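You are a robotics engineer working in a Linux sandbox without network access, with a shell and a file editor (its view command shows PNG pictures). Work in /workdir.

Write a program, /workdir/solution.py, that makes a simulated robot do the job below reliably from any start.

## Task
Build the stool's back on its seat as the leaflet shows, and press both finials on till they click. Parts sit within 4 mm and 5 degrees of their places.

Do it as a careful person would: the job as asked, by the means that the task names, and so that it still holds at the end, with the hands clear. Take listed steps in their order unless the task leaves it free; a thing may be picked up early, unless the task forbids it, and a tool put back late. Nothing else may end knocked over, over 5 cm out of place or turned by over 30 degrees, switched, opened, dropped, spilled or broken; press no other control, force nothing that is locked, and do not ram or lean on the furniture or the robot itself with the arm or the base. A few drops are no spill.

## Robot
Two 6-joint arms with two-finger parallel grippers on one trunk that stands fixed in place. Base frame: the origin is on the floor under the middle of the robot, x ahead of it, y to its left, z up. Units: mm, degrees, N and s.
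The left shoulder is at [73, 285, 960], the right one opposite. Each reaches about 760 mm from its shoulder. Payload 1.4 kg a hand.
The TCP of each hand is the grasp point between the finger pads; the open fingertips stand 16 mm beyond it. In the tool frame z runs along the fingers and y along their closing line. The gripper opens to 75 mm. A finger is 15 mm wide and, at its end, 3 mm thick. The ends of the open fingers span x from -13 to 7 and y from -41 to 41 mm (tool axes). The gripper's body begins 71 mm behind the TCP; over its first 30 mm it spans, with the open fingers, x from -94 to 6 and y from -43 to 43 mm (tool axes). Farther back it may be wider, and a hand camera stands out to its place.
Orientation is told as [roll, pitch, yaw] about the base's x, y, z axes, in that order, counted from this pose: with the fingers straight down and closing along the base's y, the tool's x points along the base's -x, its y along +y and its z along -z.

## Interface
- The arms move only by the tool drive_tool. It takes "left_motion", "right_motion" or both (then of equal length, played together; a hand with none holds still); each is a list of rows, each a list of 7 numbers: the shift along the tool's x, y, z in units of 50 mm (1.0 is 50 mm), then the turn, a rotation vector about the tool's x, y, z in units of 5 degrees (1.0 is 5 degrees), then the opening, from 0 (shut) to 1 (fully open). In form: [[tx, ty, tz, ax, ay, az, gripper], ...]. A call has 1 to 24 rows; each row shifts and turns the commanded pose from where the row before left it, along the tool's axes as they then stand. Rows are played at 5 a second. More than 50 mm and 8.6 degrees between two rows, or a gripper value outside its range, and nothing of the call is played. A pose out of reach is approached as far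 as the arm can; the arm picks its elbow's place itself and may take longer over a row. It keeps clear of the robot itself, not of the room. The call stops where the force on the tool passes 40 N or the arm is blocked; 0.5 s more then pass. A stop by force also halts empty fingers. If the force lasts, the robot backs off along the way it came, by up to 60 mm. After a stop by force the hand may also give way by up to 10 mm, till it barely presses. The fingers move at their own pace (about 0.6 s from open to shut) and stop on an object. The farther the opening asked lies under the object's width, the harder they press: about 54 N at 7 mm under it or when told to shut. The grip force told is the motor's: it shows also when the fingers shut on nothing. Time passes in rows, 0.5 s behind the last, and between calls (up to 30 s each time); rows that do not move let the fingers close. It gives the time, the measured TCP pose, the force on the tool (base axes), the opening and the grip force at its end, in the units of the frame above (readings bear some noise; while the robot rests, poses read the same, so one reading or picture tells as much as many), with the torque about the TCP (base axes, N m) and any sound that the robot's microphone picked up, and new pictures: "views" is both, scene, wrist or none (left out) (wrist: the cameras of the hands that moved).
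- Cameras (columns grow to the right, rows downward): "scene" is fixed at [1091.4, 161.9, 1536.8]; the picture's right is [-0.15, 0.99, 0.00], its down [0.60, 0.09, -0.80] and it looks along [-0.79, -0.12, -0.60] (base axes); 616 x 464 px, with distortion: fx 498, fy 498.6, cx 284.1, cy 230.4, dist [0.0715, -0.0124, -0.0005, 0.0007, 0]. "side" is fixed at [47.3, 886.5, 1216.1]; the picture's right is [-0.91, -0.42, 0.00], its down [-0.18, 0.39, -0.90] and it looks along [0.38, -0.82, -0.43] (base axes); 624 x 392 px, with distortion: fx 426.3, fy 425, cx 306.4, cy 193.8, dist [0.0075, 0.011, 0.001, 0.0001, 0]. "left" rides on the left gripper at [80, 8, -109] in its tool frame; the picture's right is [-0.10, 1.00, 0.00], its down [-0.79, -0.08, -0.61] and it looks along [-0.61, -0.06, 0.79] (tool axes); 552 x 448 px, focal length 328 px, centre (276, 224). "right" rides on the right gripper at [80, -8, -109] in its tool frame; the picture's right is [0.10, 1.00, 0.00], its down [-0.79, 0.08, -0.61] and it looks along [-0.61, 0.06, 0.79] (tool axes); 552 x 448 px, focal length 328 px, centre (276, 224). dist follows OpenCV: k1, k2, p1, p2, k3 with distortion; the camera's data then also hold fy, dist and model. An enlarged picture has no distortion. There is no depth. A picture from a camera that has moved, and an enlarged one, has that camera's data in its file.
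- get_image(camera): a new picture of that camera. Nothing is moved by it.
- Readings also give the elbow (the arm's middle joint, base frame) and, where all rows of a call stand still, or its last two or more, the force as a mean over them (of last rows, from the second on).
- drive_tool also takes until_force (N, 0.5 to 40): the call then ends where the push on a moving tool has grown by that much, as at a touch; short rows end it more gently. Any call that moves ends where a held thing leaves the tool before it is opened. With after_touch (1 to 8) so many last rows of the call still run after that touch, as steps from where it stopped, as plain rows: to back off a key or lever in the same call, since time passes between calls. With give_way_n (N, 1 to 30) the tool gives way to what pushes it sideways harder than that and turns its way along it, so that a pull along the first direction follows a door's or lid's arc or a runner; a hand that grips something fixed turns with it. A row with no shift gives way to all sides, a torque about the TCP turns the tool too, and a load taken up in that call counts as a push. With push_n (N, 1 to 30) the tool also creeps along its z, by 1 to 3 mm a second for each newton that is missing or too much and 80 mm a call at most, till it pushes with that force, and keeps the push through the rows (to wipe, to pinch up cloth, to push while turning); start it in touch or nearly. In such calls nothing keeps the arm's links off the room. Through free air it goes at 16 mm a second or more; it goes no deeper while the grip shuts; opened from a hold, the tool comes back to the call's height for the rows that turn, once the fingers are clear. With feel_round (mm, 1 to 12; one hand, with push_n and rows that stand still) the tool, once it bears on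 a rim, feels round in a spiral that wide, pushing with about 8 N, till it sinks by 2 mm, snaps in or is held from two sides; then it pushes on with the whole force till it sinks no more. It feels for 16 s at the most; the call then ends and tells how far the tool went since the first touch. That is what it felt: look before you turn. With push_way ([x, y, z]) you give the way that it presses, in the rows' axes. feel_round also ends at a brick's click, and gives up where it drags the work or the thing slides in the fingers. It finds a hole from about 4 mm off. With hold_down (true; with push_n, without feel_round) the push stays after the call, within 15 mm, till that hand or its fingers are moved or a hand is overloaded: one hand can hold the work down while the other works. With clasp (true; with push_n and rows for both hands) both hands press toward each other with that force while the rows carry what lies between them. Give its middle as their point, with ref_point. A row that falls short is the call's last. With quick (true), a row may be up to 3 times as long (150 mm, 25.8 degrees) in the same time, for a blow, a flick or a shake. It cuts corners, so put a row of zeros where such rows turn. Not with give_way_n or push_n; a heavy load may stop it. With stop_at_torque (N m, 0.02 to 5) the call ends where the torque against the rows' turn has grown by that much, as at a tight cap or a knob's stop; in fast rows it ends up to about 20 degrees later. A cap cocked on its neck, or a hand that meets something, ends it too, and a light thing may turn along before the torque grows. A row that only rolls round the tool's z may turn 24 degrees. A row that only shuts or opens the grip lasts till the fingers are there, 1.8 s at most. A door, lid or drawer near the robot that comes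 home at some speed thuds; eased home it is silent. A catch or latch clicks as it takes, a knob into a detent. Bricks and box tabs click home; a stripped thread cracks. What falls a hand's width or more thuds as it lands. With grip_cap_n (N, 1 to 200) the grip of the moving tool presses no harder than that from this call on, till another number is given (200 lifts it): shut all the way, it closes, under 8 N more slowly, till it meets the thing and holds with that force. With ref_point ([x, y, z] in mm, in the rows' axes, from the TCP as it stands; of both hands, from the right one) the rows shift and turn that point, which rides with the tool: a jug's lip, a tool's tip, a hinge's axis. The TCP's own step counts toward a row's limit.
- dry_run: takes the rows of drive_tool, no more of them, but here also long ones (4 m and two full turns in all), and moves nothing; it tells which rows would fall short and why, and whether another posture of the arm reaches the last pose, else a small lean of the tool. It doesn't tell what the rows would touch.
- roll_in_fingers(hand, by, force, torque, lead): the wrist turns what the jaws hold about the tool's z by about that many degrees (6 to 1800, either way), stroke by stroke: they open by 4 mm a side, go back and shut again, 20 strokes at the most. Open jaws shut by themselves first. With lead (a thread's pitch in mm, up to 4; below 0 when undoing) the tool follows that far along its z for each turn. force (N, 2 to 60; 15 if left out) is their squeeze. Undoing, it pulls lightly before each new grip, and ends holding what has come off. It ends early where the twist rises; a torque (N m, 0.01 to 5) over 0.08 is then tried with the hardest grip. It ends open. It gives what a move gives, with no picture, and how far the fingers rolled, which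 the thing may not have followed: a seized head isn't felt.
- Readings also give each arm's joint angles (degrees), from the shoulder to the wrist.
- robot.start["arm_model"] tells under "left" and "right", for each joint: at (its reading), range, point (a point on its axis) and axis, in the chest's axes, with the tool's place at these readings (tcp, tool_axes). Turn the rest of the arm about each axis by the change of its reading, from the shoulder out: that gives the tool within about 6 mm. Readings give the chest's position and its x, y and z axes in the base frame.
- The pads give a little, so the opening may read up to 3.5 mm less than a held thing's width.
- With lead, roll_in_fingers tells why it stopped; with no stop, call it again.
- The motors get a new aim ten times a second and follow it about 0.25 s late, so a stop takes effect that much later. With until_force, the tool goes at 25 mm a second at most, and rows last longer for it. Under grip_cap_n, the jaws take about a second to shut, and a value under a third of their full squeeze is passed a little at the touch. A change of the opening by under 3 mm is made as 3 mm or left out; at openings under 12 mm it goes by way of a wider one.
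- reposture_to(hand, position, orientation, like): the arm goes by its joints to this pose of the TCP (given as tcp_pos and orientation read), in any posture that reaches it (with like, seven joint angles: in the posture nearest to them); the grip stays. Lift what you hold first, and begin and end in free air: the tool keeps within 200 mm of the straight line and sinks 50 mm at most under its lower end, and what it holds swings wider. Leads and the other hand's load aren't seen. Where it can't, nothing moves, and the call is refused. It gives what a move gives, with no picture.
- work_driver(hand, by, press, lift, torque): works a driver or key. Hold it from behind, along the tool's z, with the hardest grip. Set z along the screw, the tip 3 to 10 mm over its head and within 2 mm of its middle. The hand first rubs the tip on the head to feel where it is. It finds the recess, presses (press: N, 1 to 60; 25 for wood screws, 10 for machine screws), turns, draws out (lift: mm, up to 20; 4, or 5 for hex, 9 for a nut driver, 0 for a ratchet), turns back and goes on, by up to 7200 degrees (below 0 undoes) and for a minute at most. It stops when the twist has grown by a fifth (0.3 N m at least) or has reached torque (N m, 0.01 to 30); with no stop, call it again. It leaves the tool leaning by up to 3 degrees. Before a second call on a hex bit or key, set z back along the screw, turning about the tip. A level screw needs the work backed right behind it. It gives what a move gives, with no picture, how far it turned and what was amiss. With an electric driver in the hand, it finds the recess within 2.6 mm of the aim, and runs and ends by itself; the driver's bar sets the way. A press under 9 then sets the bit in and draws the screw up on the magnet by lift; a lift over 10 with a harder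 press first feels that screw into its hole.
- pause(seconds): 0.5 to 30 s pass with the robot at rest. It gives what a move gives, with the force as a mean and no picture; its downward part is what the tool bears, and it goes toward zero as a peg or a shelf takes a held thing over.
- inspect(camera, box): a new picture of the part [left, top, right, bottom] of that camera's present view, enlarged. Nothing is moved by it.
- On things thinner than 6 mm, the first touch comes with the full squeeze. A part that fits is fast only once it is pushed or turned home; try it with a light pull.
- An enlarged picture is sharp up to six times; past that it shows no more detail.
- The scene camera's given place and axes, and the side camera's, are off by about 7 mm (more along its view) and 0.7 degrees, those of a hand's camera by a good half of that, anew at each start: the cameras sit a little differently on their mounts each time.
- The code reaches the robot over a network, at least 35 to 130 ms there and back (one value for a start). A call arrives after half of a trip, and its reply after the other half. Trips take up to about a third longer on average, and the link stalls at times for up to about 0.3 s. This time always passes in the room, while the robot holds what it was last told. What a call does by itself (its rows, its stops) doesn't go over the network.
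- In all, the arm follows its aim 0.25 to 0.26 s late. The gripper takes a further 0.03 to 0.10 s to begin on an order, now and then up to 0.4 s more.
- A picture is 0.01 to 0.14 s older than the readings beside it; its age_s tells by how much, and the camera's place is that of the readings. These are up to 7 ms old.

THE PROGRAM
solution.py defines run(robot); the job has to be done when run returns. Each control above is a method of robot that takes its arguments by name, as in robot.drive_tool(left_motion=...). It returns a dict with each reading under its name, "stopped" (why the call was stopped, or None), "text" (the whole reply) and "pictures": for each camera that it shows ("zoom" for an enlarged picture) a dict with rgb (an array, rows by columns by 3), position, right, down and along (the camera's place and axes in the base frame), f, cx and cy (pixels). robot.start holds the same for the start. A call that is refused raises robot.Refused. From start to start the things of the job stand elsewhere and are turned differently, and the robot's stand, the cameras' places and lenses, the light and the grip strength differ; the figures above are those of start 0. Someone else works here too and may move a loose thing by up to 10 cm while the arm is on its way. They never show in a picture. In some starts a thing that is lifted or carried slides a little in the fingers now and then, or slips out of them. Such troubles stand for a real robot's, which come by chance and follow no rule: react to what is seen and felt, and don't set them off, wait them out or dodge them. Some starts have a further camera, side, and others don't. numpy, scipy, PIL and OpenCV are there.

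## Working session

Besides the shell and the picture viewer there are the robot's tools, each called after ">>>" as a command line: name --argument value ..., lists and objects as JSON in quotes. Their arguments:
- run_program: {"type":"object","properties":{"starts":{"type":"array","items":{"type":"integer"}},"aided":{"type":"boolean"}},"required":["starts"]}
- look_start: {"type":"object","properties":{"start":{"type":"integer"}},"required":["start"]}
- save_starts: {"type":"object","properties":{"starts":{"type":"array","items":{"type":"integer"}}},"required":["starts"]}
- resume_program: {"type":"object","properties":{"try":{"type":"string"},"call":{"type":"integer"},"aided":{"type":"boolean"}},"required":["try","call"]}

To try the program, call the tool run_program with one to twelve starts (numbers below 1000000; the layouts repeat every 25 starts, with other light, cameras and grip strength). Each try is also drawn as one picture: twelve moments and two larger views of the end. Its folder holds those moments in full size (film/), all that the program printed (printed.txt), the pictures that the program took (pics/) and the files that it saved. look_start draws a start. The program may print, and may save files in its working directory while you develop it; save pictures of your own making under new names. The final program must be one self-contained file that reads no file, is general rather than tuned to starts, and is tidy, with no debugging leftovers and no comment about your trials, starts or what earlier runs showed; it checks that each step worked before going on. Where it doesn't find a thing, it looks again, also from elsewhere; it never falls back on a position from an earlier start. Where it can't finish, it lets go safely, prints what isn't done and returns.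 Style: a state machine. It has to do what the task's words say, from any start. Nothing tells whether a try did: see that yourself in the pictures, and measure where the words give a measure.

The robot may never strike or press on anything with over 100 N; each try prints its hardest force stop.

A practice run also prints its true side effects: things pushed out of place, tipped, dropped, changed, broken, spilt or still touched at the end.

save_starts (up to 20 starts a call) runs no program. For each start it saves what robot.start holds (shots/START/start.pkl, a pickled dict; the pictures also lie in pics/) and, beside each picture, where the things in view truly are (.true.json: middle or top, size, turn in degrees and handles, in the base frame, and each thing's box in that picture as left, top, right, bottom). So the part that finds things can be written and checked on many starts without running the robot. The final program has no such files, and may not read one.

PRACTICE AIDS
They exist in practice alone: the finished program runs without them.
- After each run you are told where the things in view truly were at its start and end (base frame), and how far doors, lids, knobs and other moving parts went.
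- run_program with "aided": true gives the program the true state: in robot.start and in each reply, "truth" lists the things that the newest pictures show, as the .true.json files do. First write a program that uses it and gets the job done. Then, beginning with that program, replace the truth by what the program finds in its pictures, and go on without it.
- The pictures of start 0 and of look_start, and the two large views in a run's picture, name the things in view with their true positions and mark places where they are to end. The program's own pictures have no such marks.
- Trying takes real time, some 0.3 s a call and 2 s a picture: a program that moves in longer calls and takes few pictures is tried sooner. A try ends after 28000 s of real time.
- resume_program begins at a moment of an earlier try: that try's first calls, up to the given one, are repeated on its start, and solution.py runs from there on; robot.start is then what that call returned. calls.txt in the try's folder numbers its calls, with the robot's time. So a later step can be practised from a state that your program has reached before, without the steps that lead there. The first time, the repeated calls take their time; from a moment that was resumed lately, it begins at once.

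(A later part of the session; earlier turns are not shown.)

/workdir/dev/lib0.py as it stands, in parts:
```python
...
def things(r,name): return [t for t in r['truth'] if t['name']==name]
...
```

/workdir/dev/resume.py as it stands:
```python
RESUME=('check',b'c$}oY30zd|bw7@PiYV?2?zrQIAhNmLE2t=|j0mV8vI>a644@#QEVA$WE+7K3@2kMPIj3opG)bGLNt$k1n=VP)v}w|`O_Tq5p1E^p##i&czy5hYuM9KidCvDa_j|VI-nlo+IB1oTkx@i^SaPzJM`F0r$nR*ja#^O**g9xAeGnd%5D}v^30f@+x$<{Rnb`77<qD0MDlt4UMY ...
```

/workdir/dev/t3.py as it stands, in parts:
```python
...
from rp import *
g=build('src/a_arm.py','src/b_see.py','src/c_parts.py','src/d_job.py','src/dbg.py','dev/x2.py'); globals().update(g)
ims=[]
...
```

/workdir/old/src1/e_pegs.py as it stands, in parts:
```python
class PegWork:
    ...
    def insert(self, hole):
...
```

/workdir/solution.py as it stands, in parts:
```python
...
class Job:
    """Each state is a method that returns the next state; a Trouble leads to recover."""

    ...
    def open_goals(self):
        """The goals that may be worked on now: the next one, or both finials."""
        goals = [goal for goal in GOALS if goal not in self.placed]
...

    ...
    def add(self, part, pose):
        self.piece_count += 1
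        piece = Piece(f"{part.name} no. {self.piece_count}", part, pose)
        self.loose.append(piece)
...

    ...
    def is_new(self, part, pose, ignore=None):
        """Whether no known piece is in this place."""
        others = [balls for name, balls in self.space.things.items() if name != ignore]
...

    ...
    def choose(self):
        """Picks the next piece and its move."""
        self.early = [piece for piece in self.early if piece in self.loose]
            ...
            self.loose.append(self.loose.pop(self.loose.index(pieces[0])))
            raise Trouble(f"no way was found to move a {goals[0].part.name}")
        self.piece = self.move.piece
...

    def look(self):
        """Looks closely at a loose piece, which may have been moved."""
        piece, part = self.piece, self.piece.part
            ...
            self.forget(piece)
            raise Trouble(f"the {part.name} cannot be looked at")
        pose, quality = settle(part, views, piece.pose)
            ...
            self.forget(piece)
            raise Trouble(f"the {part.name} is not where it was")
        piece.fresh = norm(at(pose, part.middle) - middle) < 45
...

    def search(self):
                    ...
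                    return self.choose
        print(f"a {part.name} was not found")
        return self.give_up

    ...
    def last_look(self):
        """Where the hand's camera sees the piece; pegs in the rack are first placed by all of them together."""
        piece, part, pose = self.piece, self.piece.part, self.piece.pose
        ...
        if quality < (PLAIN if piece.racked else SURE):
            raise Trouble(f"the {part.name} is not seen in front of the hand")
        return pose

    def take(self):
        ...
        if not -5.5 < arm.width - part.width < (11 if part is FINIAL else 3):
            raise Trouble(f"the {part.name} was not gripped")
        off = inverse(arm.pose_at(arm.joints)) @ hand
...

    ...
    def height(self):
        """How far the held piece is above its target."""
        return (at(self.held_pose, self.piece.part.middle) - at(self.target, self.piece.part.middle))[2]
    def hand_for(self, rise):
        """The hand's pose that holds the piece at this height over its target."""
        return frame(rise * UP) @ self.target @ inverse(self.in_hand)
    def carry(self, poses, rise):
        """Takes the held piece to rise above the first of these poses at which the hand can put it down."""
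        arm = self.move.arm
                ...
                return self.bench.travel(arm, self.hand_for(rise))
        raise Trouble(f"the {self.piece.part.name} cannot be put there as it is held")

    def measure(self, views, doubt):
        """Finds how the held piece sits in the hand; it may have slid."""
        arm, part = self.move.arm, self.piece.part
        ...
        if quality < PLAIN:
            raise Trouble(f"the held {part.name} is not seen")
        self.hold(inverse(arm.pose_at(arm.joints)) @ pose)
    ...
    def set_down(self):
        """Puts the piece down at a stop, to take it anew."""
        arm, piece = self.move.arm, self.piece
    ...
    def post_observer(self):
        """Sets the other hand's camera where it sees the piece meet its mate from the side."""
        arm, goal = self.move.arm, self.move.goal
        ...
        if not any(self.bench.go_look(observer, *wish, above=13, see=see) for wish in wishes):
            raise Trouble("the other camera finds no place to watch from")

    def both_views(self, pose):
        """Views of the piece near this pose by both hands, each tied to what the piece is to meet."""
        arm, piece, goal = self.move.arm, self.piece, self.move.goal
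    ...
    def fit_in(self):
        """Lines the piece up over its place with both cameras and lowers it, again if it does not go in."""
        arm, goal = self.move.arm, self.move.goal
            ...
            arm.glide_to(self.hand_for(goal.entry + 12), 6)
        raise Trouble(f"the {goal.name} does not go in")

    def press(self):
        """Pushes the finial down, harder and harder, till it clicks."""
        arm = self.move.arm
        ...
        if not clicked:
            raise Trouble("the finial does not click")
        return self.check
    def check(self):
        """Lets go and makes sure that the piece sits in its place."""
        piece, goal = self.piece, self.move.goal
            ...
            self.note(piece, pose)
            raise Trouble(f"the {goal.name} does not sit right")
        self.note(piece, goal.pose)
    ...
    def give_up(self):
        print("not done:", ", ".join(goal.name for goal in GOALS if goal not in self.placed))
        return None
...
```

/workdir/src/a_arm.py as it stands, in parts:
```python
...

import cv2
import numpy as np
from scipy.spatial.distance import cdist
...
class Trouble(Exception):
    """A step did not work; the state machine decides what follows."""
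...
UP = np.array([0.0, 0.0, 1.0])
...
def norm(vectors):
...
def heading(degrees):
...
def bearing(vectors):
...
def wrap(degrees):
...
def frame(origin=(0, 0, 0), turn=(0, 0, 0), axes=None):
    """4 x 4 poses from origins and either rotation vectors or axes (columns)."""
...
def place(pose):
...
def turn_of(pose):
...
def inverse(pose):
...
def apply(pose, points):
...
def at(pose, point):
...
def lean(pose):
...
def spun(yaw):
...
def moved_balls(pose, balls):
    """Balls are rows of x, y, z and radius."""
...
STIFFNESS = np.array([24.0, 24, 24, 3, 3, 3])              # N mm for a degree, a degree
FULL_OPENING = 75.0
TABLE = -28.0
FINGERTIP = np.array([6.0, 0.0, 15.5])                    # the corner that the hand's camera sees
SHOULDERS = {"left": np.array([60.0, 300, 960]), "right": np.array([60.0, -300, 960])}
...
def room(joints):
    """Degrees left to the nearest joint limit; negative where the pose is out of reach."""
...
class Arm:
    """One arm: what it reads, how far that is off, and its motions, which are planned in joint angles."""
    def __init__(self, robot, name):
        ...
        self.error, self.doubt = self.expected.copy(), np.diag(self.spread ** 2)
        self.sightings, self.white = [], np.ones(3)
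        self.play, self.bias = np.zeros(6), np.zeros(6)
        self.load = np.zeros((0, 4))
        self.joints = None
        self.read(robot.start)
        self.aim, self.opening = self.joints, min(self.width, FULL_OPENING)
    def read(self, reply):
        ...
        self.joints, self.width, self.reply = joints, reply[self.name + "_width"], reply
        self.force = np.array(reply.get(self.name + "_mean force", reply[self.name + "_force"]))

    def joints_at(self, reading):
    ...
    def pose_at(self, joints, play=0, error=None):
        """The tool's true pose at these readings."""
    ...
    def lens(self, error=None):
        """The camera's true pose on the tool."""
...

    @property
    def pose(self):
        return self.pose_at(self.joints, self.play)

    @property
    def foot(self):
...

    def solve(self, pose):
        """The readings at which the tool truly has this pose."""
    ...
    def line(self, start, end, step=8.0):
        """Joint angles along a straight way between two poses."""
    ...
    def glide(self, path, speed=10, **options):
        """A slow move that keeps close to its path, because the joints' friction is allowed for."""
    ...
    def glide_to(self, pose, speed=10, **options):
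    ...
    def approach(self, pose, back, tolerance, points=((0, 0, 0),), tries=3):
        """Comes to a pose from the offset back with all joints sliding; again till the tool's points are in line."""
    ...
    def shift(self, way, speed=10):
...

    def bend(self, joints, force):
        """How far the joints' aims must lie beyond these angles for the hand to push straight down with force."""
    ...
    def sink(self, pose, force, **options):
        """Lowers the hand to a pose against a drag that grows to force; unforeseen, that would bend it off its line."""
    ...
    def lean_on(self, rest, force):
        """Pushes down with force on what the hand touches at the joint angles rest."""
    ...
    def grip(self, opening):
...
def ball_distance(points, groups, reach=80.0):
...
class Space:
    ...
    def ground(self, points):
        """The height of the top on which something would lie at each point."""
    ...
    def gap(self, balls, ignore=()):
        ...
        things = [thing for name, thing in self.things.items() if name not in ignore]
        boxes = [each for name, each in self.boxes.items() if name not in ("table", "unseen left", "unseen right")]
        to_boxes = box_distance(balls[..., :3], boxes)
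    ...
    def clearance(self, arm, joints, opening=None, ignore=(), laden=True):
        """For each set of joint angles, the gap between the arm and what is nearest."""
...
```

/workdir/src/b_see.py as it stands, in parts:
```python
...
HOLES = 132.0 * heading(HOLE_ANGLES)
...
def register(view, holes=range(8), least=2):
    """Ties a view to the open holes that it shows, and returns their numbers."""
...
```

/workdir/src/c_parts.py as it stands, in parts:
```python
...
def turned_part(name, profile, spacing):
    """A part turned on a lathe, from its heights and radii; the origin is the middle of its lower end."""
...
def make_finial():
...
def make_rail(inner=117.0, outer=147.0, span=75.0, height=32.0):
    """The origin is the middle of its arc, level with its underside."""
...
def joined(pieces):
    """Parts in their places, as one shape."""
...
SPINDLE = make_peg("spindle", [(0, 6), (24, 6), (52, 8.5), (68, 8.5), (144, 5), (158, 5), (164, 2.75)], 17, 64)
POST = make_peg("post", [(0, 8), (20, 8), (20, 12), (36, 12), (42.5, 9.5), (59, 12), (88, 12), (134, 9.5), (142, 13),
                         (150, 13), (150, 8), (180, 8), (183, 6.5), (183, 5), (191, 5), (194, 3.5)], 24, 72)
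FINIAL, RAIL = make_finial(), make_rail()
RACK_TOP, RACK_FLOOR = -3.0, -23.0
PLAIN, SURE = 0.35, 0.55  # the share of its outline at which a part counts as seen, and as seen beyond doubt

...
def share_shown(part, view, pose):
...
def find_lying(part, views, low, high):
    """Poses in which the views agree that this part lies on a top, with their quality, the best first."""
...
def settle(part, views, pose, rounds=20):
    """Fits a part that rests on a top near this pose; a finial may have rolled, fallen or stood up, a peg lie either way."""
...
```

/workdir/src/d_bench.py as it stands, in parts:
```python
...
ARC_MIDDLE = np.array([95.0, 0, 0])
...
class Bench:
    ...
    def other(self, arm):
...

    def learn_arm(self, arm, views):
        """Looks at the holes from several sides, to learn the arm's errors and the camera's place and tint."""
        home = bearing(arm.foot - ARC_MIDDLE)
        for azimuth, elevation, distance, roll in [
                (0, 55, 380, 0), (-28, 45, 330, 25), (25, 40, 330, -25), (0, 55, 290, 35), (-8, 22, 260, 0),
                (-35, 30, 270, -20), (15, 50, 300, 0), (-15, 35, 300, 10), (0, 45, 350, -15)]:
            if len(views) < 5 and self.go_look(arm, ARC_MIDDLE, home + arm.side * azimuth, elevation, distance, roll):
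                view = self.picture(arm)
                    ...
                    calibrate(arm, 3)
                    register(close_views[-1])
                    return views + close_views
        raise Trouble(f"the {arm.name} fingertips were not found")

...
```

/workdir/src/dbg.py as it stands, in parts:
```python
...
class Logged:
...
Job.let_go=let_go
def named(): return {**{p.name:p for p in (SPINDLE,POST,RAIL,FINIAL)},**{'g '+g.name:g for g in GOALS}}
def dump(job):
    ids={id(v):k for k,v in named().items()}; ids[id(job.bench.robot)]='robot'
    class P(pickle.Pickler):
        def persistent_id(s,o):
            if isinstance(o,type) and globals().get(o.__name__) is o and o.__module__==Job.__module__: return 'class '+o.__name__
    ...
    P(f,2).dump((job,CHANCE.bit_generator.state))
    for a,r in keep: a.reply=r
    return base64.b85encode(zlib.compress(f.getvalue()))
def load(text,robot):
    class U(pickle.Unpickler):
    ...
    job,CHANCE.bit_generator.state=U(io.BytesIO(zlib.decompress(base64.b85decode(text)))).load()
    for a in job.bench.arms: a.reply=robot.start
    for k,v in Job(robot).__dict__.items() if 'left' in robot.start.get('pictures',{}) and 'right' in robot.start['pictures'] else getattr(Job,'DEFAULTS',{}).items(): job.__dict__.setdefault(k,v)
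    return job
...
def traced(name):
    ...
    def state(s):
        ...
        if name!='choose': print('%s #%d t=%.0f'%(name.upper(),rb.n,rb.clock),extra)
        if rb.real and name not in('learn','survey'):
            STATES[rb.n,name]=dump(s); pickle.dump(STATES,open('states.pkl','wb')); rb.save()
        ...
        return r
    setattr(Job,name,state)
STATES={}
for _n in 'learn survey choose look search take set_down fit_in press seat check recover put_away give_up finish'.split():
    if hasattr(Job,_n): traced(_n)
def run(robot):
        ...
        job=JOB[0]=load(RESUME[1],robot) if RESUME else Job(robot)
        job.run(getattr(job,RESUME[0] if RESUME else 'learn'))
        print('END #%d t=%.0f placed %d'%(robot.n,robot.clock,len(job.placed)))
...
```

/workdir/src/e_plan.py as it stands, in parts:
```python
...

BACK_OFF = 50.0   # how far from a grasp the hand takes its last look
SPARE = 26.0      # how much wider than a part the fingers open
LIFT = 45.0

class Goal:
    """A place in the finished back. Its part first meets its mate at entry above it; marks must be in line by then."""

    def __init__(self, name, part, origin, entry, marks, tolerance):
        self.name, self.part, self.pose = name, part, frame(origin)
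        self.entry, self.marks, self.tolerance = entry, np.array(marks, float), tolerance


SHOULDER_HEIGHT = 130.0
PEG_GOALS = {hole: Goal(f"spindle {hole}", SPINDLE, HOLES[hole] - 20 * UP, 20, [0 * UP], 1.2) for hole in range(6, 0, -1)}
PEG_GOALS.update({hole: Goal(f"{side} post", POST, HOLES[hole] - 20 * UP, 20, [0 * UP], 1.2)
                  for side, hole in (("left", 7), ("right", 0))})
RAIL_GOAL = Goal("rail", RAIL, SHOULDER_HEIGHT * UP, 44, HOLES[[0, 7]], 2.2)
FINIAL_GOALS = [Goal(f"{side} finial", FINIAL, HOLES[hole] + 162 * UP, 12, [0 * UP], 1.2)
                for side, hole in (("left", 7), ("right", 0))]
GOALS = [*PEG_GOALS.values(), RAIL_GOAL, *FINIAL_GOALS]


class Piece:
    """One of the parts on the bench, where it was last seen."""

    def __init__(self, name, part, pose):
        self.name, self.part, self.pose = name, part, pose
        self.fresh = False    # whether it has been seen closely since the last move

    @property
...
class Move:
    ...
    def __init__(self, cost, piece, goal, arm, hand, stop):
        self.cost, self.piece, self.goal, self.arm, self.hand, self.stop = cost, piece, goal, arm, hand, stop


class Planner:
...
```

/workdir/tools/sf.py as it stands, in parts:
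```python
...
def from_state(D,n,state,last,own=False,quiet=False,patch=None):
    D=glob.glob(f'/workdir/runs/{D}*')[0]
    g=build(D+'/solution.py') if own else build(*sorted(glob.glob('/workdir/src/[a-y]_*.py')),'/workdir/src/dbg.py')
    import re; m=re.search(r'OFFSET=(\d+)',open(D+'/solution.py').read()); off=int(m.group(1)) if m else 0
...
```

View /workdir/tmp/a.png

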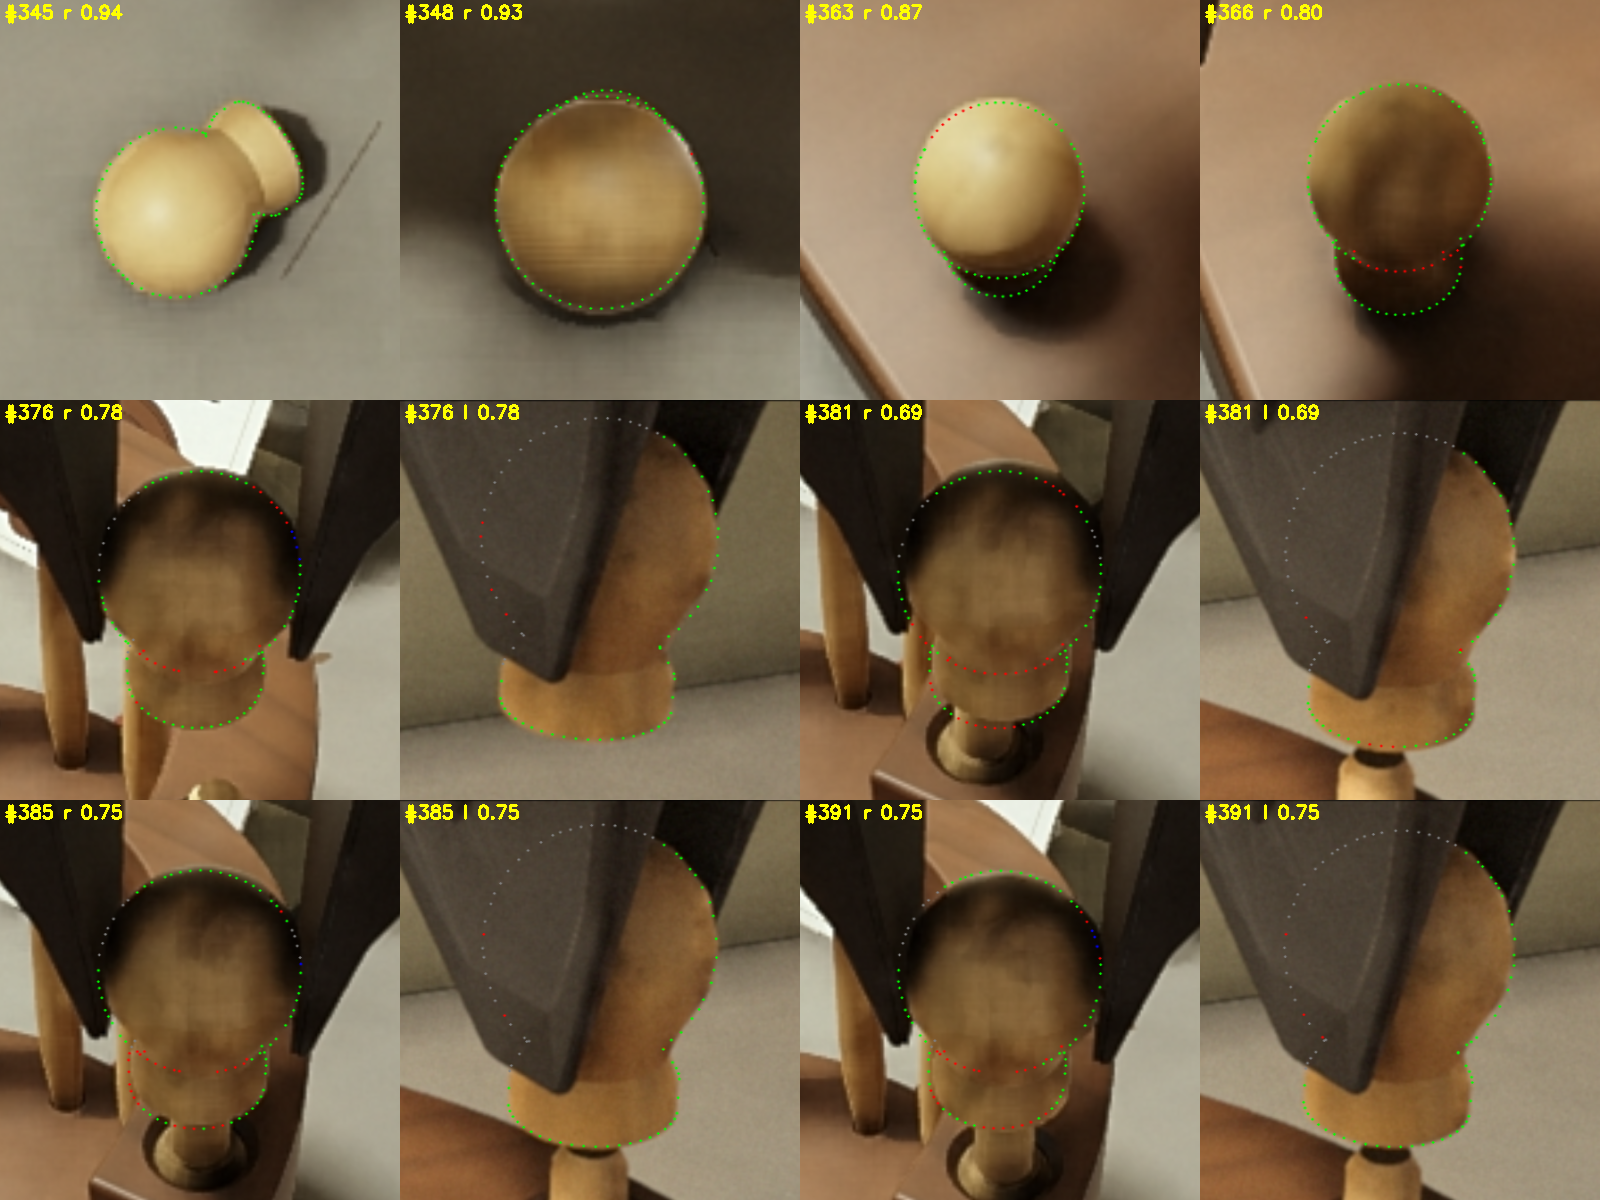

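```bash
cd /workdir && cp -r src old/src2 && cat > src/f_job.py <<'E'


# ----------------------------------------------------------------------------------- state machine

SEARCH_SPOTS = [(x, y) for x in (-100, 70, 230) for y in (-450, -220, 0, 330) if x < 200 or y < 100]
CLICK = "snap"


class Job:
    """Each state is a method that returns the next state; a Trouble leads to recover."""

    def __init__(self, robot):
        self.bench = Bench(robot)
        self.space, self.planner = self.bench.space, Planner(self.bench.space)
        self.views, self.loose, self.placed = [], [], {}
        self.piece_count, self.rack_places, self.early = 0, [], []
        self.piece = self.move = self.in_hand = self.target = None
        self.lost_at, self.searches = ARC_MIDDLE, Counter()
        self.setbacks, self.anchor = 0, self.find_seat  # the anchor is the state at which work begins anew

    def run(self, state):
        while state is not None:
            try:
                state = state()
            except (Trouble, self.bench.robot.Refused) as trouble:
                print(trouble)
                self.setbacks += 1
                state = self.recover if self.setbacks < 12 else self.give_up

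    # ---- what is known

    @property
    def open_goals(self):
        """The goals that may be worked on now: the next one, or both finials."""
        goals = [goal for goal in GOALS if goal not in self.placed]
        return goals if goals and goals[0].part is FINIAL else goals[:1]

    @property
    def missing(self):
        """The kind of part to search for, if any: one that is needed now, or that was not searched for yet."""
        known = Counter(piece.part for piece in self.loose)
        for part, count in Counter(goal.part for goal in GOALS if goal not in self.placed).items():
            if known[part] < count and (not self.searches[part] or (part is self.open_goals[0].part and not known[part])):
                return part
        return None

    def note(self, piece, pose):
        piece.pose = pose
        self.space.things[piece.name] = moved_balls(pose, piece.part.balls)

    def add(self, part, pose):
        self.piece_count += 1
        piece = Piece(f"{part.name} no. {self.piece_count}", part, pose)
        self.loose.append(piece)
        self.note(piece, pose)
        return piece

    def forget(self, piece):
        self.loose.remove(piece)
        self.space.things.pop(piece.name, None)
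        self.lost_at, self.searches[piece.part] = at(piece.pose, piece.part.middle), 0

    def book(self, piece, goal):
        self.note(piece, goal.pose)
        self.loose.remove(piece)
        self.placed[goal], self.setbacks = piece, 0

    def is_new(self, part, pose, ignore=None):
        """Whether no known piece is in this place."""
        others = [balls for name, balls in self.space.things.items() if name != ignore]
        return np.median(ball_distance(apply(pose, part.balls[:, :3]), others)) > 4

    # ---- states: getting to know the bench

    def find_seat(self):
        self.views, self.anchor = [self.bench.find_seat()], self.learn
        return self.learn

    def learn(self):
        for arm in self.bench.arms:
            if not arm.learnt:
                self.bench.park(self.bench.other(arm))
                self.views += self.bench.learn_arm(arm)
        self.anchor = self.survey
        return self.survey

    def survey(self):
        for part, pose in self.bench.survey(self.views):
            self.add(part, pose).fresh = True
            self.rack_places.append(pose)
        for part, count, views in ((RAIL, 1, self.views[-7:]), (FINIAL, 2, self.views)):
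            for pose, _ in find_lying(part, views, *WORK_AREA):
                if count and self.is_new(part, pose):
                    self.add(part, pose)
                    count -= 1
        del self.space.boxes["unseen left"], self.space.boxes["unseen right"]
        self.views, self.anchor = [], self.choose
        self.early = [piece for piece in self.loose if piece.part is FINIAL and self.planner.gets_shut_in(piece)]
        return self.choose

    def choose(self):
        """Picks the next piece and its move."""
        if not self.open_goals:
            return self.finish
        if self.missing:
            return self.search
        self.early = [piece for piece in self.early if piece in self.loose]
        goals = FINIAL_GOALS if self.early else self.open_goals
        pieces = self.early[:1] or [piece for piece in self.loose if piece.part is goals[0].part]
        pieces = [piece for piece in pieces if not piece.racked][:1] or pieces
        fresh = [piece for piece in pieces if piece.fresh]
        if not fresh:
            self.piece = pieces[0]
            return self.look
        if goals[0].part is not FINIAL and goals[0].holds(fresh[0].pose):
            self.book(fresh[0], goals[0])
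            return self.choose
        self.move = self.planner.plan(fresh, goals)
        if self.move is None:
            self.early = []
            for piece in pieces:
                piece.fresh = False
            self.loose.append(self.loose.pop(self.loose.index(pieces[0])))
            raise Trouble(f"no way was found to move a {goals[0].part.name}")
        self.piece = self.move.piece
        return self.take

    def look(self):
        """Looks closely at a loose piece, which may have been moved."""
        piece, part = self.piece, self.piece.part
        middle, points = at(piece.pose, part.middle), apply(piece.pose, part.balls[:, :3] + 6 * UP)
        elevation, distance, turns = {FINIAL: (64, 250, [0]), RAIL: (62, 420, [0])}.get(part, (52, 330, [-25, 25]))
        aside = (0, 20, -20)[self.setbacks % 3]
        views = [self.bench.look_down(middle, turn + aside, elevation, distance, see=points, ignore=[piece.name]) for turn in turns]
        views = [view for view in views if view]
        if not views:
            self.forget(piece)
            raise Trouble(f"the {part.name} cannot be looked at")
        pose, quality = settle(part, views, piece.pose)
        if quality < CERTAIN:
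            others = [pair for pair in find_lying(part, views, middle[:2] - 170, middle[:2] + 170)
                      if self.is_new(part, pair[0], piece.name)]
            pose, quality = max([(pose, quality)] + others, key=lambda pair: pair[1])
        if quality < SURE:
            self.forget(piece)
            raise Trouble(f"the {part.name} is not where it was")
        piece.fresh = norm(at(pose, part.middle) - middle) < 45
        self.note(piece, pose)
        return self.choose

    def search(self):
        """Looks over the bench for a missing piece, place by place, and from another side each time."""
        part = self.missing
        if self.searches[part] > 3:
            print(f"a {part.name} was not found")
            return self.give_up
        turn = (0, 35, -35, 15)[self.searches[part]]
        for spot in [self.lost_at[:2]] + sorted(SEARCH_SPOTS, key=lambda spot: norm(spot - self.lost_at[:2])):
            view = self.bench.look_down(np.r_[spot, TABLE], turn, 62, 430)
            found = find_lying(part, [view], *WORK_AREA) if view else []
            if view and part in (SPINDLE, POST):
                upright = self.rack_places + [goal.pose for goal in PEG_GOALS.values()]
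                found += [settle(part, [view], pose, 10) for pose in upright
                          if self.is_new(part, pose) and share_shown(part, view, pose) > 0.5]
            for pose, quality in sorted(found, key=lambda pair: -pair[1]):
                if quality > (SURE + CERTAIN) / 2 and self.is_new(part, pose):
                    self.add(part, pose)
                    return self.choose
        self.searches[part] += 1
        return self.choose

    # ---- the piece in the hand

    def hold(self, in_hand):
        self.in_hand = in_hand
        self.move.arm.load = np.zeros((0, 4)) if in_hand is None else moved_balls(in_hand, self.piece.part.balls)

    @property
    def held_pose(self):
        return self.move.arm.pose_at(self.move.arm.joints) @ self.in_hand

    @property
    def height(self):
        """How far the held piece is above its target."""
        return (at(self.held_pose, self.piece.part.middle) - at(self.target, self.piece.part.middle))[2]

    def hand_for(self, rise):
        """The hand's pose that holds the piece at this height over its target."""
        return frame(rise * UP) @ self.target @ inverse(self.in_hand)

    def carry(self, poses, rise):
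        """Takes the held piece to rise above the first of these poses at which the hand can put it down."""
        arm = self.move.arm
        for pose in poses:
            cost, hand = self.planner.rate(arm, self.piece, [pose], inverse(self.in_hand)[None], rise, least_gap=-6)
            if np.isfinite(cost[0, 0]):
                self.target = hand[0, 0] @ self.in_hand
                return self.bench.travel(arm, self.hand_for(rise))
        raise Trouble(f"the {self.piece.part.name} cannot be put there as it is held")

    def measure(self, views, doubt):
        """Finds how the held piece sits in the hand; it may have slid."""
        arm, part = self.move.arm, self.piece.part
        if arm.empty:
            raise Trouble(f"the {part.name} has slipped out")
        about = frame(place(arm.pose)) @ spun(bearing(arm.pose[:3, 1]) - 90)
        spread = np.array([1.5, 1.2, 1.5, 0.5, 3 if part is FINIAL else 1, 0 if part.turned else 0.6])
        pose, quality = fit(part, views, self.held_pose, spread * [doubt, 1, doubt, 1.5, doubt, 1.5], about)
        if quality < (SURE + CERTAIN) / 2:
            pose, quality = max((pose, quality), fit(part, views, self.held_pose, spread * [6, 1.5, 6, 3, 8, 3], about, 28),
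                                key=lambda pair: pair[1])
        if quality < PLAIN:
            raise Trouble(f"the held {part.name} is not seen")
        self.hold(inverse(arm.pose_at(arm.joints)) @ pose)

    def let_go(self):
        arm, piece = self.move.arm, self.piece
        arm.grip(piece.part.width + SPARE)
        self.hold(None)
        self.note(piece, self.target)
        arm.back_off()

    def last_look(self):
        """Where the hand's camera sees the piece; pegs in the rack are first placed by all of them together."""
        piece, part, pose = self.piece, self.piece.part, self.piece.pose
        group = [each for each in self.loose if each.racked] if piece.racked else [piece]
        view = self.bench.picture(self.move.arm, ignore=[each.name for each in group])
        spread = {FINIAL: [5, 5, 1.5, 0, 0, 0], RAIL: [5, 5, 1.5, 0.4, 0.4, 1.5]}.get(part, [5, 5, 1.5, 0.5, 0.5, 2.5])
        if piece.racked:
            pegs = joined([(each.part, each.pose) for each in group])
            pose = fit(pegs, [view], np.eye(4), [6, 6, 2.5, 0.3, 0.3, 0.7], frame(at(pose, part.middle)))[0] @ pose
            spread = [0.8, 0.8, 0.3, 0.4, 0.4, 0]
        pose, quality = fit(part, [view], pose, spread)
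        if quality < (PLAIN if piece.racked else SURE):
            raise Trouble(f"the {part.name} is not seen in front of the hand")
        return pose

    def post_observer(self):
        """Sets the other hand's camera where it sees the piece meet its mate from the side."""
        arm, goal = self.move.arm, self.move.goal
        observer, marks = self.bench.other(arm), apply(goal.pose, goal.marks) + goal.entry * UP
        middle, observer.opening = marks.mean(0), FULL_OPENING
        behind = bearing(place(arm.pose @ arm.lens()) - middle)
        azimuth = min(behind + 75, behind - 75, key=lambda side: abs(wrap(side - bearing(observer.foot - middle))))
        see = (marks[:, None] + np.outer([1, 8, 20, 35], UP)).reshape(-1, 3)
        wishes = [(middle + 40 * heading(0), bearing(observer.foot - middle), 28, 430)] if goal is RAIL_GOAL else []
        wishes += [(middle + 25 * UP, azimuth, 22, 290), (middle + 25 * UP, bearing(observer.foot - middle), 30, 330)]
        if not any(self.bench.go_look(observer, *wish, above=13, see=see) for wish in wishes):
            raise Trouble("the other camera finds no place to watch from")

    def both_views(self, pose):
        """Views of the piece near this pose by both hands, each tied to what the piece is to meet."""
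        arm, piece, goal = self.move.arm, self.piece, self.move.goal
        marks, balls = apply(goal.pose, goal.marks) + goal.entry * UP, moved_balls(pose, piece.part.balls)
        around = np.vstack([marks - (60 if goal.mates else 20) * UP, balls[:, :3]])
        views = [self.bench.picture(arm, ignore=[piece.name]), self.bench.picture(self.bench.other(arm), around, [piece.name])]
        for view in views:
            if not goal.mates:
                register(view, [hole for hole, each in PEG_GOALS.items() if each not in self.placed], least=1)
            view.screens.append(balls)
            for mate, spread in goal.mates:
                found, quality = fit(mate, [view], np.eye(4), spread, frame(marks.mean(0)))
                if quality > PLAIN:
                    view.correction = inverse(found) @ view.correction
            view.screens.pop()
        return views

    # ---- states: moving a piece

    def take(self):
        piece, part, arm, hand = self.piece, self.piece.part, self.move.arm, self.move.hand
        arm.opening, piece.fresh = part.width + SPARE, False
        self.bench.travel(arm, hand @ frame([0, 0, -BACK_OFF]))
        seen = self.last_look()
        hand = seen @ inverse(piece.pose) @ hand
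        arm.glide_to(hand @ frame([0, 0, -12]), 16)
        arm.approach(hand, -12 * hand[:3, 2], 1.8, tries=2)
        arm.grip(0)
        if not -5.5 < arm.width - part.width < (11 if part is FINIAL else 3):
            raise Trouble(f"the {part.name} was not gripped")
        off = inverse(arm.pose_at(arm.joints)) @ hand
        self.hold(frame(place(off) * [1, 0, 1], turn_of(off) * [0, 1, 0]) @ inverse(hand) @ seen)
        del self.space.things[piece.name]
        arm.rise(LIFT)
        return self.fit_in if self.move.stop is None else self.set_down

    def set_down(self):
        """Puts the piece down at a stop, to take it anew."""
        arm, piece = self.move.arm, self.piece
        stops, costs = self.planner.stops(piece)
        self.carry([self.move.stop] * (self.move.stop is not None) + list(stops[np.argsort(costs)]), 30)
        arm.glide_to(self.hand_for(-2), 6)
        for _ in range(2):
            if self.height > 0.5:
                arm.shift(-5 * UP, 4)
        self.let_go()
        self.early = [other for other in self.early if other is not piece]
        self.loose.insert(0, self.loose.pop(self.loose.index(piece)))
        return self.choose

    def fit_in(self):
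        """Lines the piece up over its place with both cameras and lowers it, again if it does not go in."""
        arm, goal = self.move.arm, self.move.goal
        self.carry([goal.pose], goal.entry + 25)
        self.post_observer()
        self.measure(self.both_views(self.held_pose), 2.5)
        for attempt in range(10):
            arm.approach(self.hand_for(goal.entry + 6), 18 * UP, 0.75 * goal.tolerance, apply(self.in_hand, goal.marks))
            self.measure(self.both_views(self.held_pose), 1)
            misses = apply(self.held_pose, goal.marks) - apply(goal.pose, goal.marks)
            if norm(misses[:, :2]).max() > goal.tolerance * (1 + attempt / 5) or lean(self.held_pose) > 2 + 4 * (goal.part is FINIAL):
                continue
            arm.sink(self.hand_for(0), 1.5, grip_cap_n=goal.part.light_grip)
            depth, aside = goal.entry - self.height, norm((place(arm.pose) - place(self.hand_for(0)))[:2])
            if depth > 0.35 * goal.entry and aside < 0.45 * depth:
                return self.press if goal.part is FINIAL else self.check
            arm.grip(0)
            arm.glide_to(self.hand_for(goal.entry + 12), 6)
        raise Trouble(f"the {goal.name} does not go in")

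    def press(self):
        """Pushes the finial down, harder and harder, till it clicks."""
        arm = self.move.arm
        rest, arm.heard = arm.joints, ""
        with suppress(Trouble):
            for force in range(10, 35, 4):
                if CLICK not in arm.heard:
                    arm.lean_on(rest, force)
        with suppress(Trouble):
            arm.lean_on(rest, 0)
        if CLICK not in arm.heard:
            raise Trouble("the finial does not click")
        self.book(self.piece, self.move.goal)
        self.let_go()
        return self.choose

    def check(self):
        """Lets go and makes sure that the piece sits in its place."""
        piece, goal = self.piece, self.move.goal
        self.let_go()
        spread = [1.5, 1.5, 5, 1.5, 1.5, 0 if piece.part.turned else 0.7]
        pose, quality = fit(piece.part, self.both_views(self.target), self.target, spread, frame(at(goal.pose, goal.marks.mean(0))))
        if quality < PLAIN or not goal.holds(pose):
            self.note(piece, pose)
            raise Trouble(f"the {goal.name} does not sit right")
        self.book(piece, goal)
        return self.choose

    # ---- states: setbacks and the end

    def recover(self):
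        """Brings the hands into free air. A held piece gets one more try, then it is put down; a lost one is searched for."""
        reply = self.bench.robot.pause(seconds=1.0)
        for arm in self.bench.arms:
            arm.read(reply)
        if self.in_hand is not None and self.move.arm.empty:
            self.piece.pose = self.held_pose
            self.forget(self.piece)
            self.hold(None)
        if self.in_hand is not None:
            self.move.failures += 1
            self.move.arm.grip(0)
            if self.space.clearance(self.move.arm, self.move.arm.joints) < 15:
                self.move.arm.rise(LIFT)
            return self.fit_in if self.move.stop is None and self.move.failures < 2 else self.set_down
        for arm in self.bench.arms:
            if self.space.clearance(arm, arm.joints) < 15 or arm.opening == 0:
                arm.grip(max(arm.opening, min(arm.width + SPARE, FULL_OPENING)))
                arm.back_off()
        return self.anchor

    def give_up(self):
        print("not done:", ", ".join(goal.name for goal in GOALS if goal not in self.placed))
        if self.in_hand is not None:
            with suppress(Trouble, self.bench.robot.Refused):
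                self.set_down()
        if self.in_hand is not None:
            self.target = self.held_pose
            with suppress(Trouble, self.bench.robot.Refused):
                balls = moved_balls(self.target, self.piece.part.balls)
                self.move.arm.shift((self.space.ground(balls[:, :3]) + balls[:, 3] - balls[:, 2]).max() * UP, 6)
            with suppress(Trouble, self.bench.robot.Refused):
                self.let_go()
        return self.finish

    def finish(self):
        for arm in self.bench.arms:
            with suppress(Trouble, self.bench.robot.Refused):
                self.bench.park(arm)
        return None


def run(robot):
    job = Job(robot)
    job.run(job.find_seat)
E
python - <<'E'
p='src/a_arm.py'; s=open(p).read()
s=s.replace("import cv2\n","from collections import Counter\nfrom contextlib import suppress\n\nimport cv2\n")
s=s.replace("        self.sightings, self.white = [], np.ones(3)\n","        self.sightings, self.white, self.learnt = [], np.ones(3), False\n")
s=s.replace("        self.joints = None\n","        self.joints, self.heard = None, \"\"\n")
s=s.replace('''        self.force = np.array(reply.get(self.name + "_mean force", reply[self.name + "_force"]))
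''','''        self.heard += str(reply.get("heard") or "")
''')
s=s.replace('''    def solve(self, pose):''','''    @property
    def empty(self):
        return self.width < 5

    def solve(self, pose):''')
s=s.replace('''    def bend(self''','''    def leave(self, ways, speed):
        """Moves straight by the first of these ways that is within reach."""
        pose = self.pose_at(self.joints)
        paths = [self.line(pose, frame(way) @ pose) for way in ways]
        self.glide(next((path for path in paths if room(path).min() >= 1), paths[0]), speed)

    def rise(self, height):
        self.leave([height * UP, 0.6 * height * UP, 0.3 * height * UP], 7)

    def back_off(self):
        self.leave([-BACK_OFF * self.pose[:3, 2], -0.6 * BACK_OFF * self.pose[:3, 2], BACK_OFF * UP], 12)

    def bend(self''')
s=s.replace("FULL_OPENING = 75.0\n","FULL_OPENING = 75.0\nBACK_OFF = 50.0                                            # how far from a grasp the hand takes its last look\n")
open(p,'w').write(s)
p='src/c_parts.py'; s=open(p).read()
s=s.replace("PLAIN, SURE = 0.35, 0.55  # the share of its outline at which a part counts as seen, and as seen beyond doubt","PLAIN, SURE, CERTAIN = 0.35, 0.55, 0.8  # shares of its outline at which a part counts as seen")
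s=s.replace("FINIAL, RAIL = make_finial(), make_rail()\n",'FINIAL, RAIL = make_finial(), make_rail()\nPIN = turned_part("pin", [(0, 5), (8, 5), (11, 3.5)], 1.0)  # the top of a post\n')
open(p,'w').write(s)
p='src/d_bench.py'; s=open(p).read()
s=s.replace("    def learn_arm(self, arm, views):","    def learn_arm(self, arm):").replace("        home = bearing(arm.foot - ARC_MIDDLE)\n","        home, views = bearing(arm.foot - ARC_MIDDLE), []\n")
s=s.replace("                    register(close_views[-1])\n","                    register(close_views[-1])\n                    arm.learnt = True\n")
s=s.replace("            if len(views) < 5 and self.go_look(","            if len(views) < 5 and self.go_look(")
open(p,'w').write(s)
p='src/e_plan.py'; s=open(p).read()
s=s.replace("BACK_OFF = 50.0   # how far from a grasp the hand takes its last look\n","")
a=s.index("class Goal:"); b=s.index("GOALS = [*PEG_GOALS")
s=s[:a]+'''class Goal:
    """A place in the finished back.

    Its part first meets the others at entry above it; the points marks must be in line by then. The mates
    are shapes that stand in place before it, each with the doubt about its pose.
    """

    def __init__(self, name, part, origin, entry, tolerance=1.2, marks=((0, 0, 0),), mates=()):
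        self.name, self.part, self.pose = name, part, frame(origin)
        self.entry, self.tolerance, self.marks, self.mates = entry, tolerance, np.array(marks, float), mates

    def holds(self, pose):
        """Whether a part with this pose sits in this place."""
        return norm(apply(pose, self.marks) - apply(self.pose, self.marks)).max() < 3.5 and lean(pose) < 4.5


POST_HOLES = {"left": 7, "right": 0}
PEG_GOALS = {hole: Goal(f"spindle {hole}", SPINDLE, HOLES[hole] - 20 * UP, 20) for hole in range(6, 0, -1)}
PEG_GOALS.update({hole: Goal(f"{side} post", POST, HOLES[hole] - 20 * UP, 20) for side, hole in POST_HOLES.items()})
ALL_PEGS = joined([(goal.part, goal.pose) for goal in PEG_GOALS.values()]), [2, 2, 1.5, 0.25, 0.25, 0.25]
RAIL_GOAL = Goal("rail", RAIL, 130 * UP, 44, 2.2, HOLES[[0, 7]], [ALL_PEGS])
FINIAL_GOALS = [Goal(f"{side} finial", FINIAL, HOLES[hole] + 162 * UP, 12,
                     mates=[ALL_PEGS, (joined([(PIN, frame(HOLES[hole] + 163 * UP))]), [0.8, 0.8, 0.3, 0, 0, 0])])
                for side, hole in POST_HOLES.items()]
'''+s[b:]
s=s.replace("= cost, piece, goal, arm, hand, stop\n","= cost, piece, goal, arm, hand, stop\n        self.failures = 0\n")
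open(p,'w').write(s)
p='src/dbg.py'; s=open(p).read()
s=s.replace("'learn survey choose look search take set_down fit_in press seat check recover put_away give_up finish'","'find_seat learn survey choose look search take set_down fit_in press check recover give_up finish'")
s=s.replace("name not in('learn','survey')","name not in('find_seat','learn','survey')").replace("RESUME[0] if RESUME else 'learn'","RESUME[0] if RESUME else 'find_seat'")
s=s.replace("def named():","Arm.force=property(lambda s:np.array(s.reply.get(s.name+'_mean force',s.reply[s.name+'_force'])))\nArm.heard=''; Arm.learnt=True; Move.failures=0\ndef named():")
s=s.replace("    class P(pickle.Pickler):\n","    anchor=job.anchor; job.anchor=anchor.__name__\n    class P(pickle.Pickler):\n").replace("    for a,r in keep: a.reply=r\n","    for a,r in keep: a.reply=r\n    job.anchor=anchor\n")
s=s.replace("    for a in job.bench.arms: a.reply=robot.start\n","    job.anchor=getattr(job,job.__dict__.get('anchor','choose')); job.__dict__.setdefault('searches',Counter())\n    for a in job.bench.arms: a.reply=robot.start\n")
s=s.replace("    setattr(Job,name,state)","    state.__name__=name; setattr(Job,name,state)")
open(p,'w').write(s)
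E
grep -n "self.reply" src/a_arm.py; sh tools/b.sh; rm -f tmp/a.png; python - <<'E'
import sys; sys.path.insert(0,'/workdir/tools')
from sf import *
g=from_state('019',370,'fit_in',385)
F=[f for f in g['FITS'] if len(f[0].edges)<1500 and f[0].name=='group']
g['FITS']=F; ims=pics(g,lambda n:True)
g=from_state('019',338,'check',342); ims+=pics(g,lambda n:True)
cv2.imwrite('/workdir/tmp/a.png',mont(ims,4,400,400))
E
```

```text
222:        self.joints, self.width, self.reply = joints, reply[self.name + "_width"], reply
297:            if self.reply["stopped"]:
299:                raise Trouble(f"the {self.name} arm was stopped: {self.reply['stopped']}")
FIT_IN #370 t=0 
   fit group #376 r [ 0.7 -1.7 -2.5] moved [ 0.8 -0.8 -2.6] lean 0.1@8 yaw 0.5 q 0.83
   fit group #376 r [-0.4 -0.2 -0. ] moved [-0.4 -0.2 -0. ] lean 0.0@0 yaw 0.0 q 0.78
   fit group #376 l [ 0.7 -1.6  1.2] moved [ 1.  -1.4  0.8] lean 0.3@34 yaw 0.0 q 0.77
   fit group #376 l [ 0.1  0.2 -0. ] moved [ 0.1  0.2 -0. ] lean 0.0@0 yaw 0.0 q 0.70
   fit finial #376 rl [  46.  -118.9  202. ] moved [-1.5  3.2  2.7] lean 1.3@-102 yaw -22.6 q 0.77
   approach right 3 miss [ 0.3 -0.6  1.7] bias [ 0.3 -0.2  0.6 -0.6  0.5  0.4]
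   fit group #381 r [-0.2 -1.4 -1.7] moved [-0.6 -0.6 -1.1] lean 0.6@127 yaw 0.2 q 0.81
   fit group #381 r [-0.4  0.4  0. ] moved [-0.4  0.4  0. ] lean 0.0@0 yaw 0.0 q 0.38
   fit group #381 l [ 0.5 -1.3  0.8] moved [ 0.6 -1.1  0.7] lean 0.1@58 yaw 0.1 q 0.77
   fit group #381 l [ 0.2  0.5 -0. ] moved [ 0.2  0.5 -0. ] lean 0.0@0 yaw 0.0 q 0.64
   fit finial #381 rl [  51.5 -127.   179.3] moved [ 3.2 -3.2 -2.4] lean 1.3@45 yaw -22.7 q 0.81
diverged at 46: drive_tool vs get_image
CHECK #338 t=0 
   release: off [ 1.  -0.6  1.9] lean 0.2@-50 yaw 0.1 F [1.7 0.4 3.9] w 30.5
   fit group #342 l [ 1.9 -0.4  2.4] moved [ 1.8 -0.3  2.6] lean 0.3@106 yaw -0.1 q 0.71
   fit group #342 r [ 2.6 -1.6 -0.9] moved [ 2.8 -1.4 -1.2] lean 0.3@51 yaw -0.1 q 0.92
   fit rail #342 lr [ -0.2  -0.6 129.8] moved [-0.1 -0.4  1.2] lean 0.4@11 yaw 0.1 q 0.76
LOOK #342 t=722 
end of log
```

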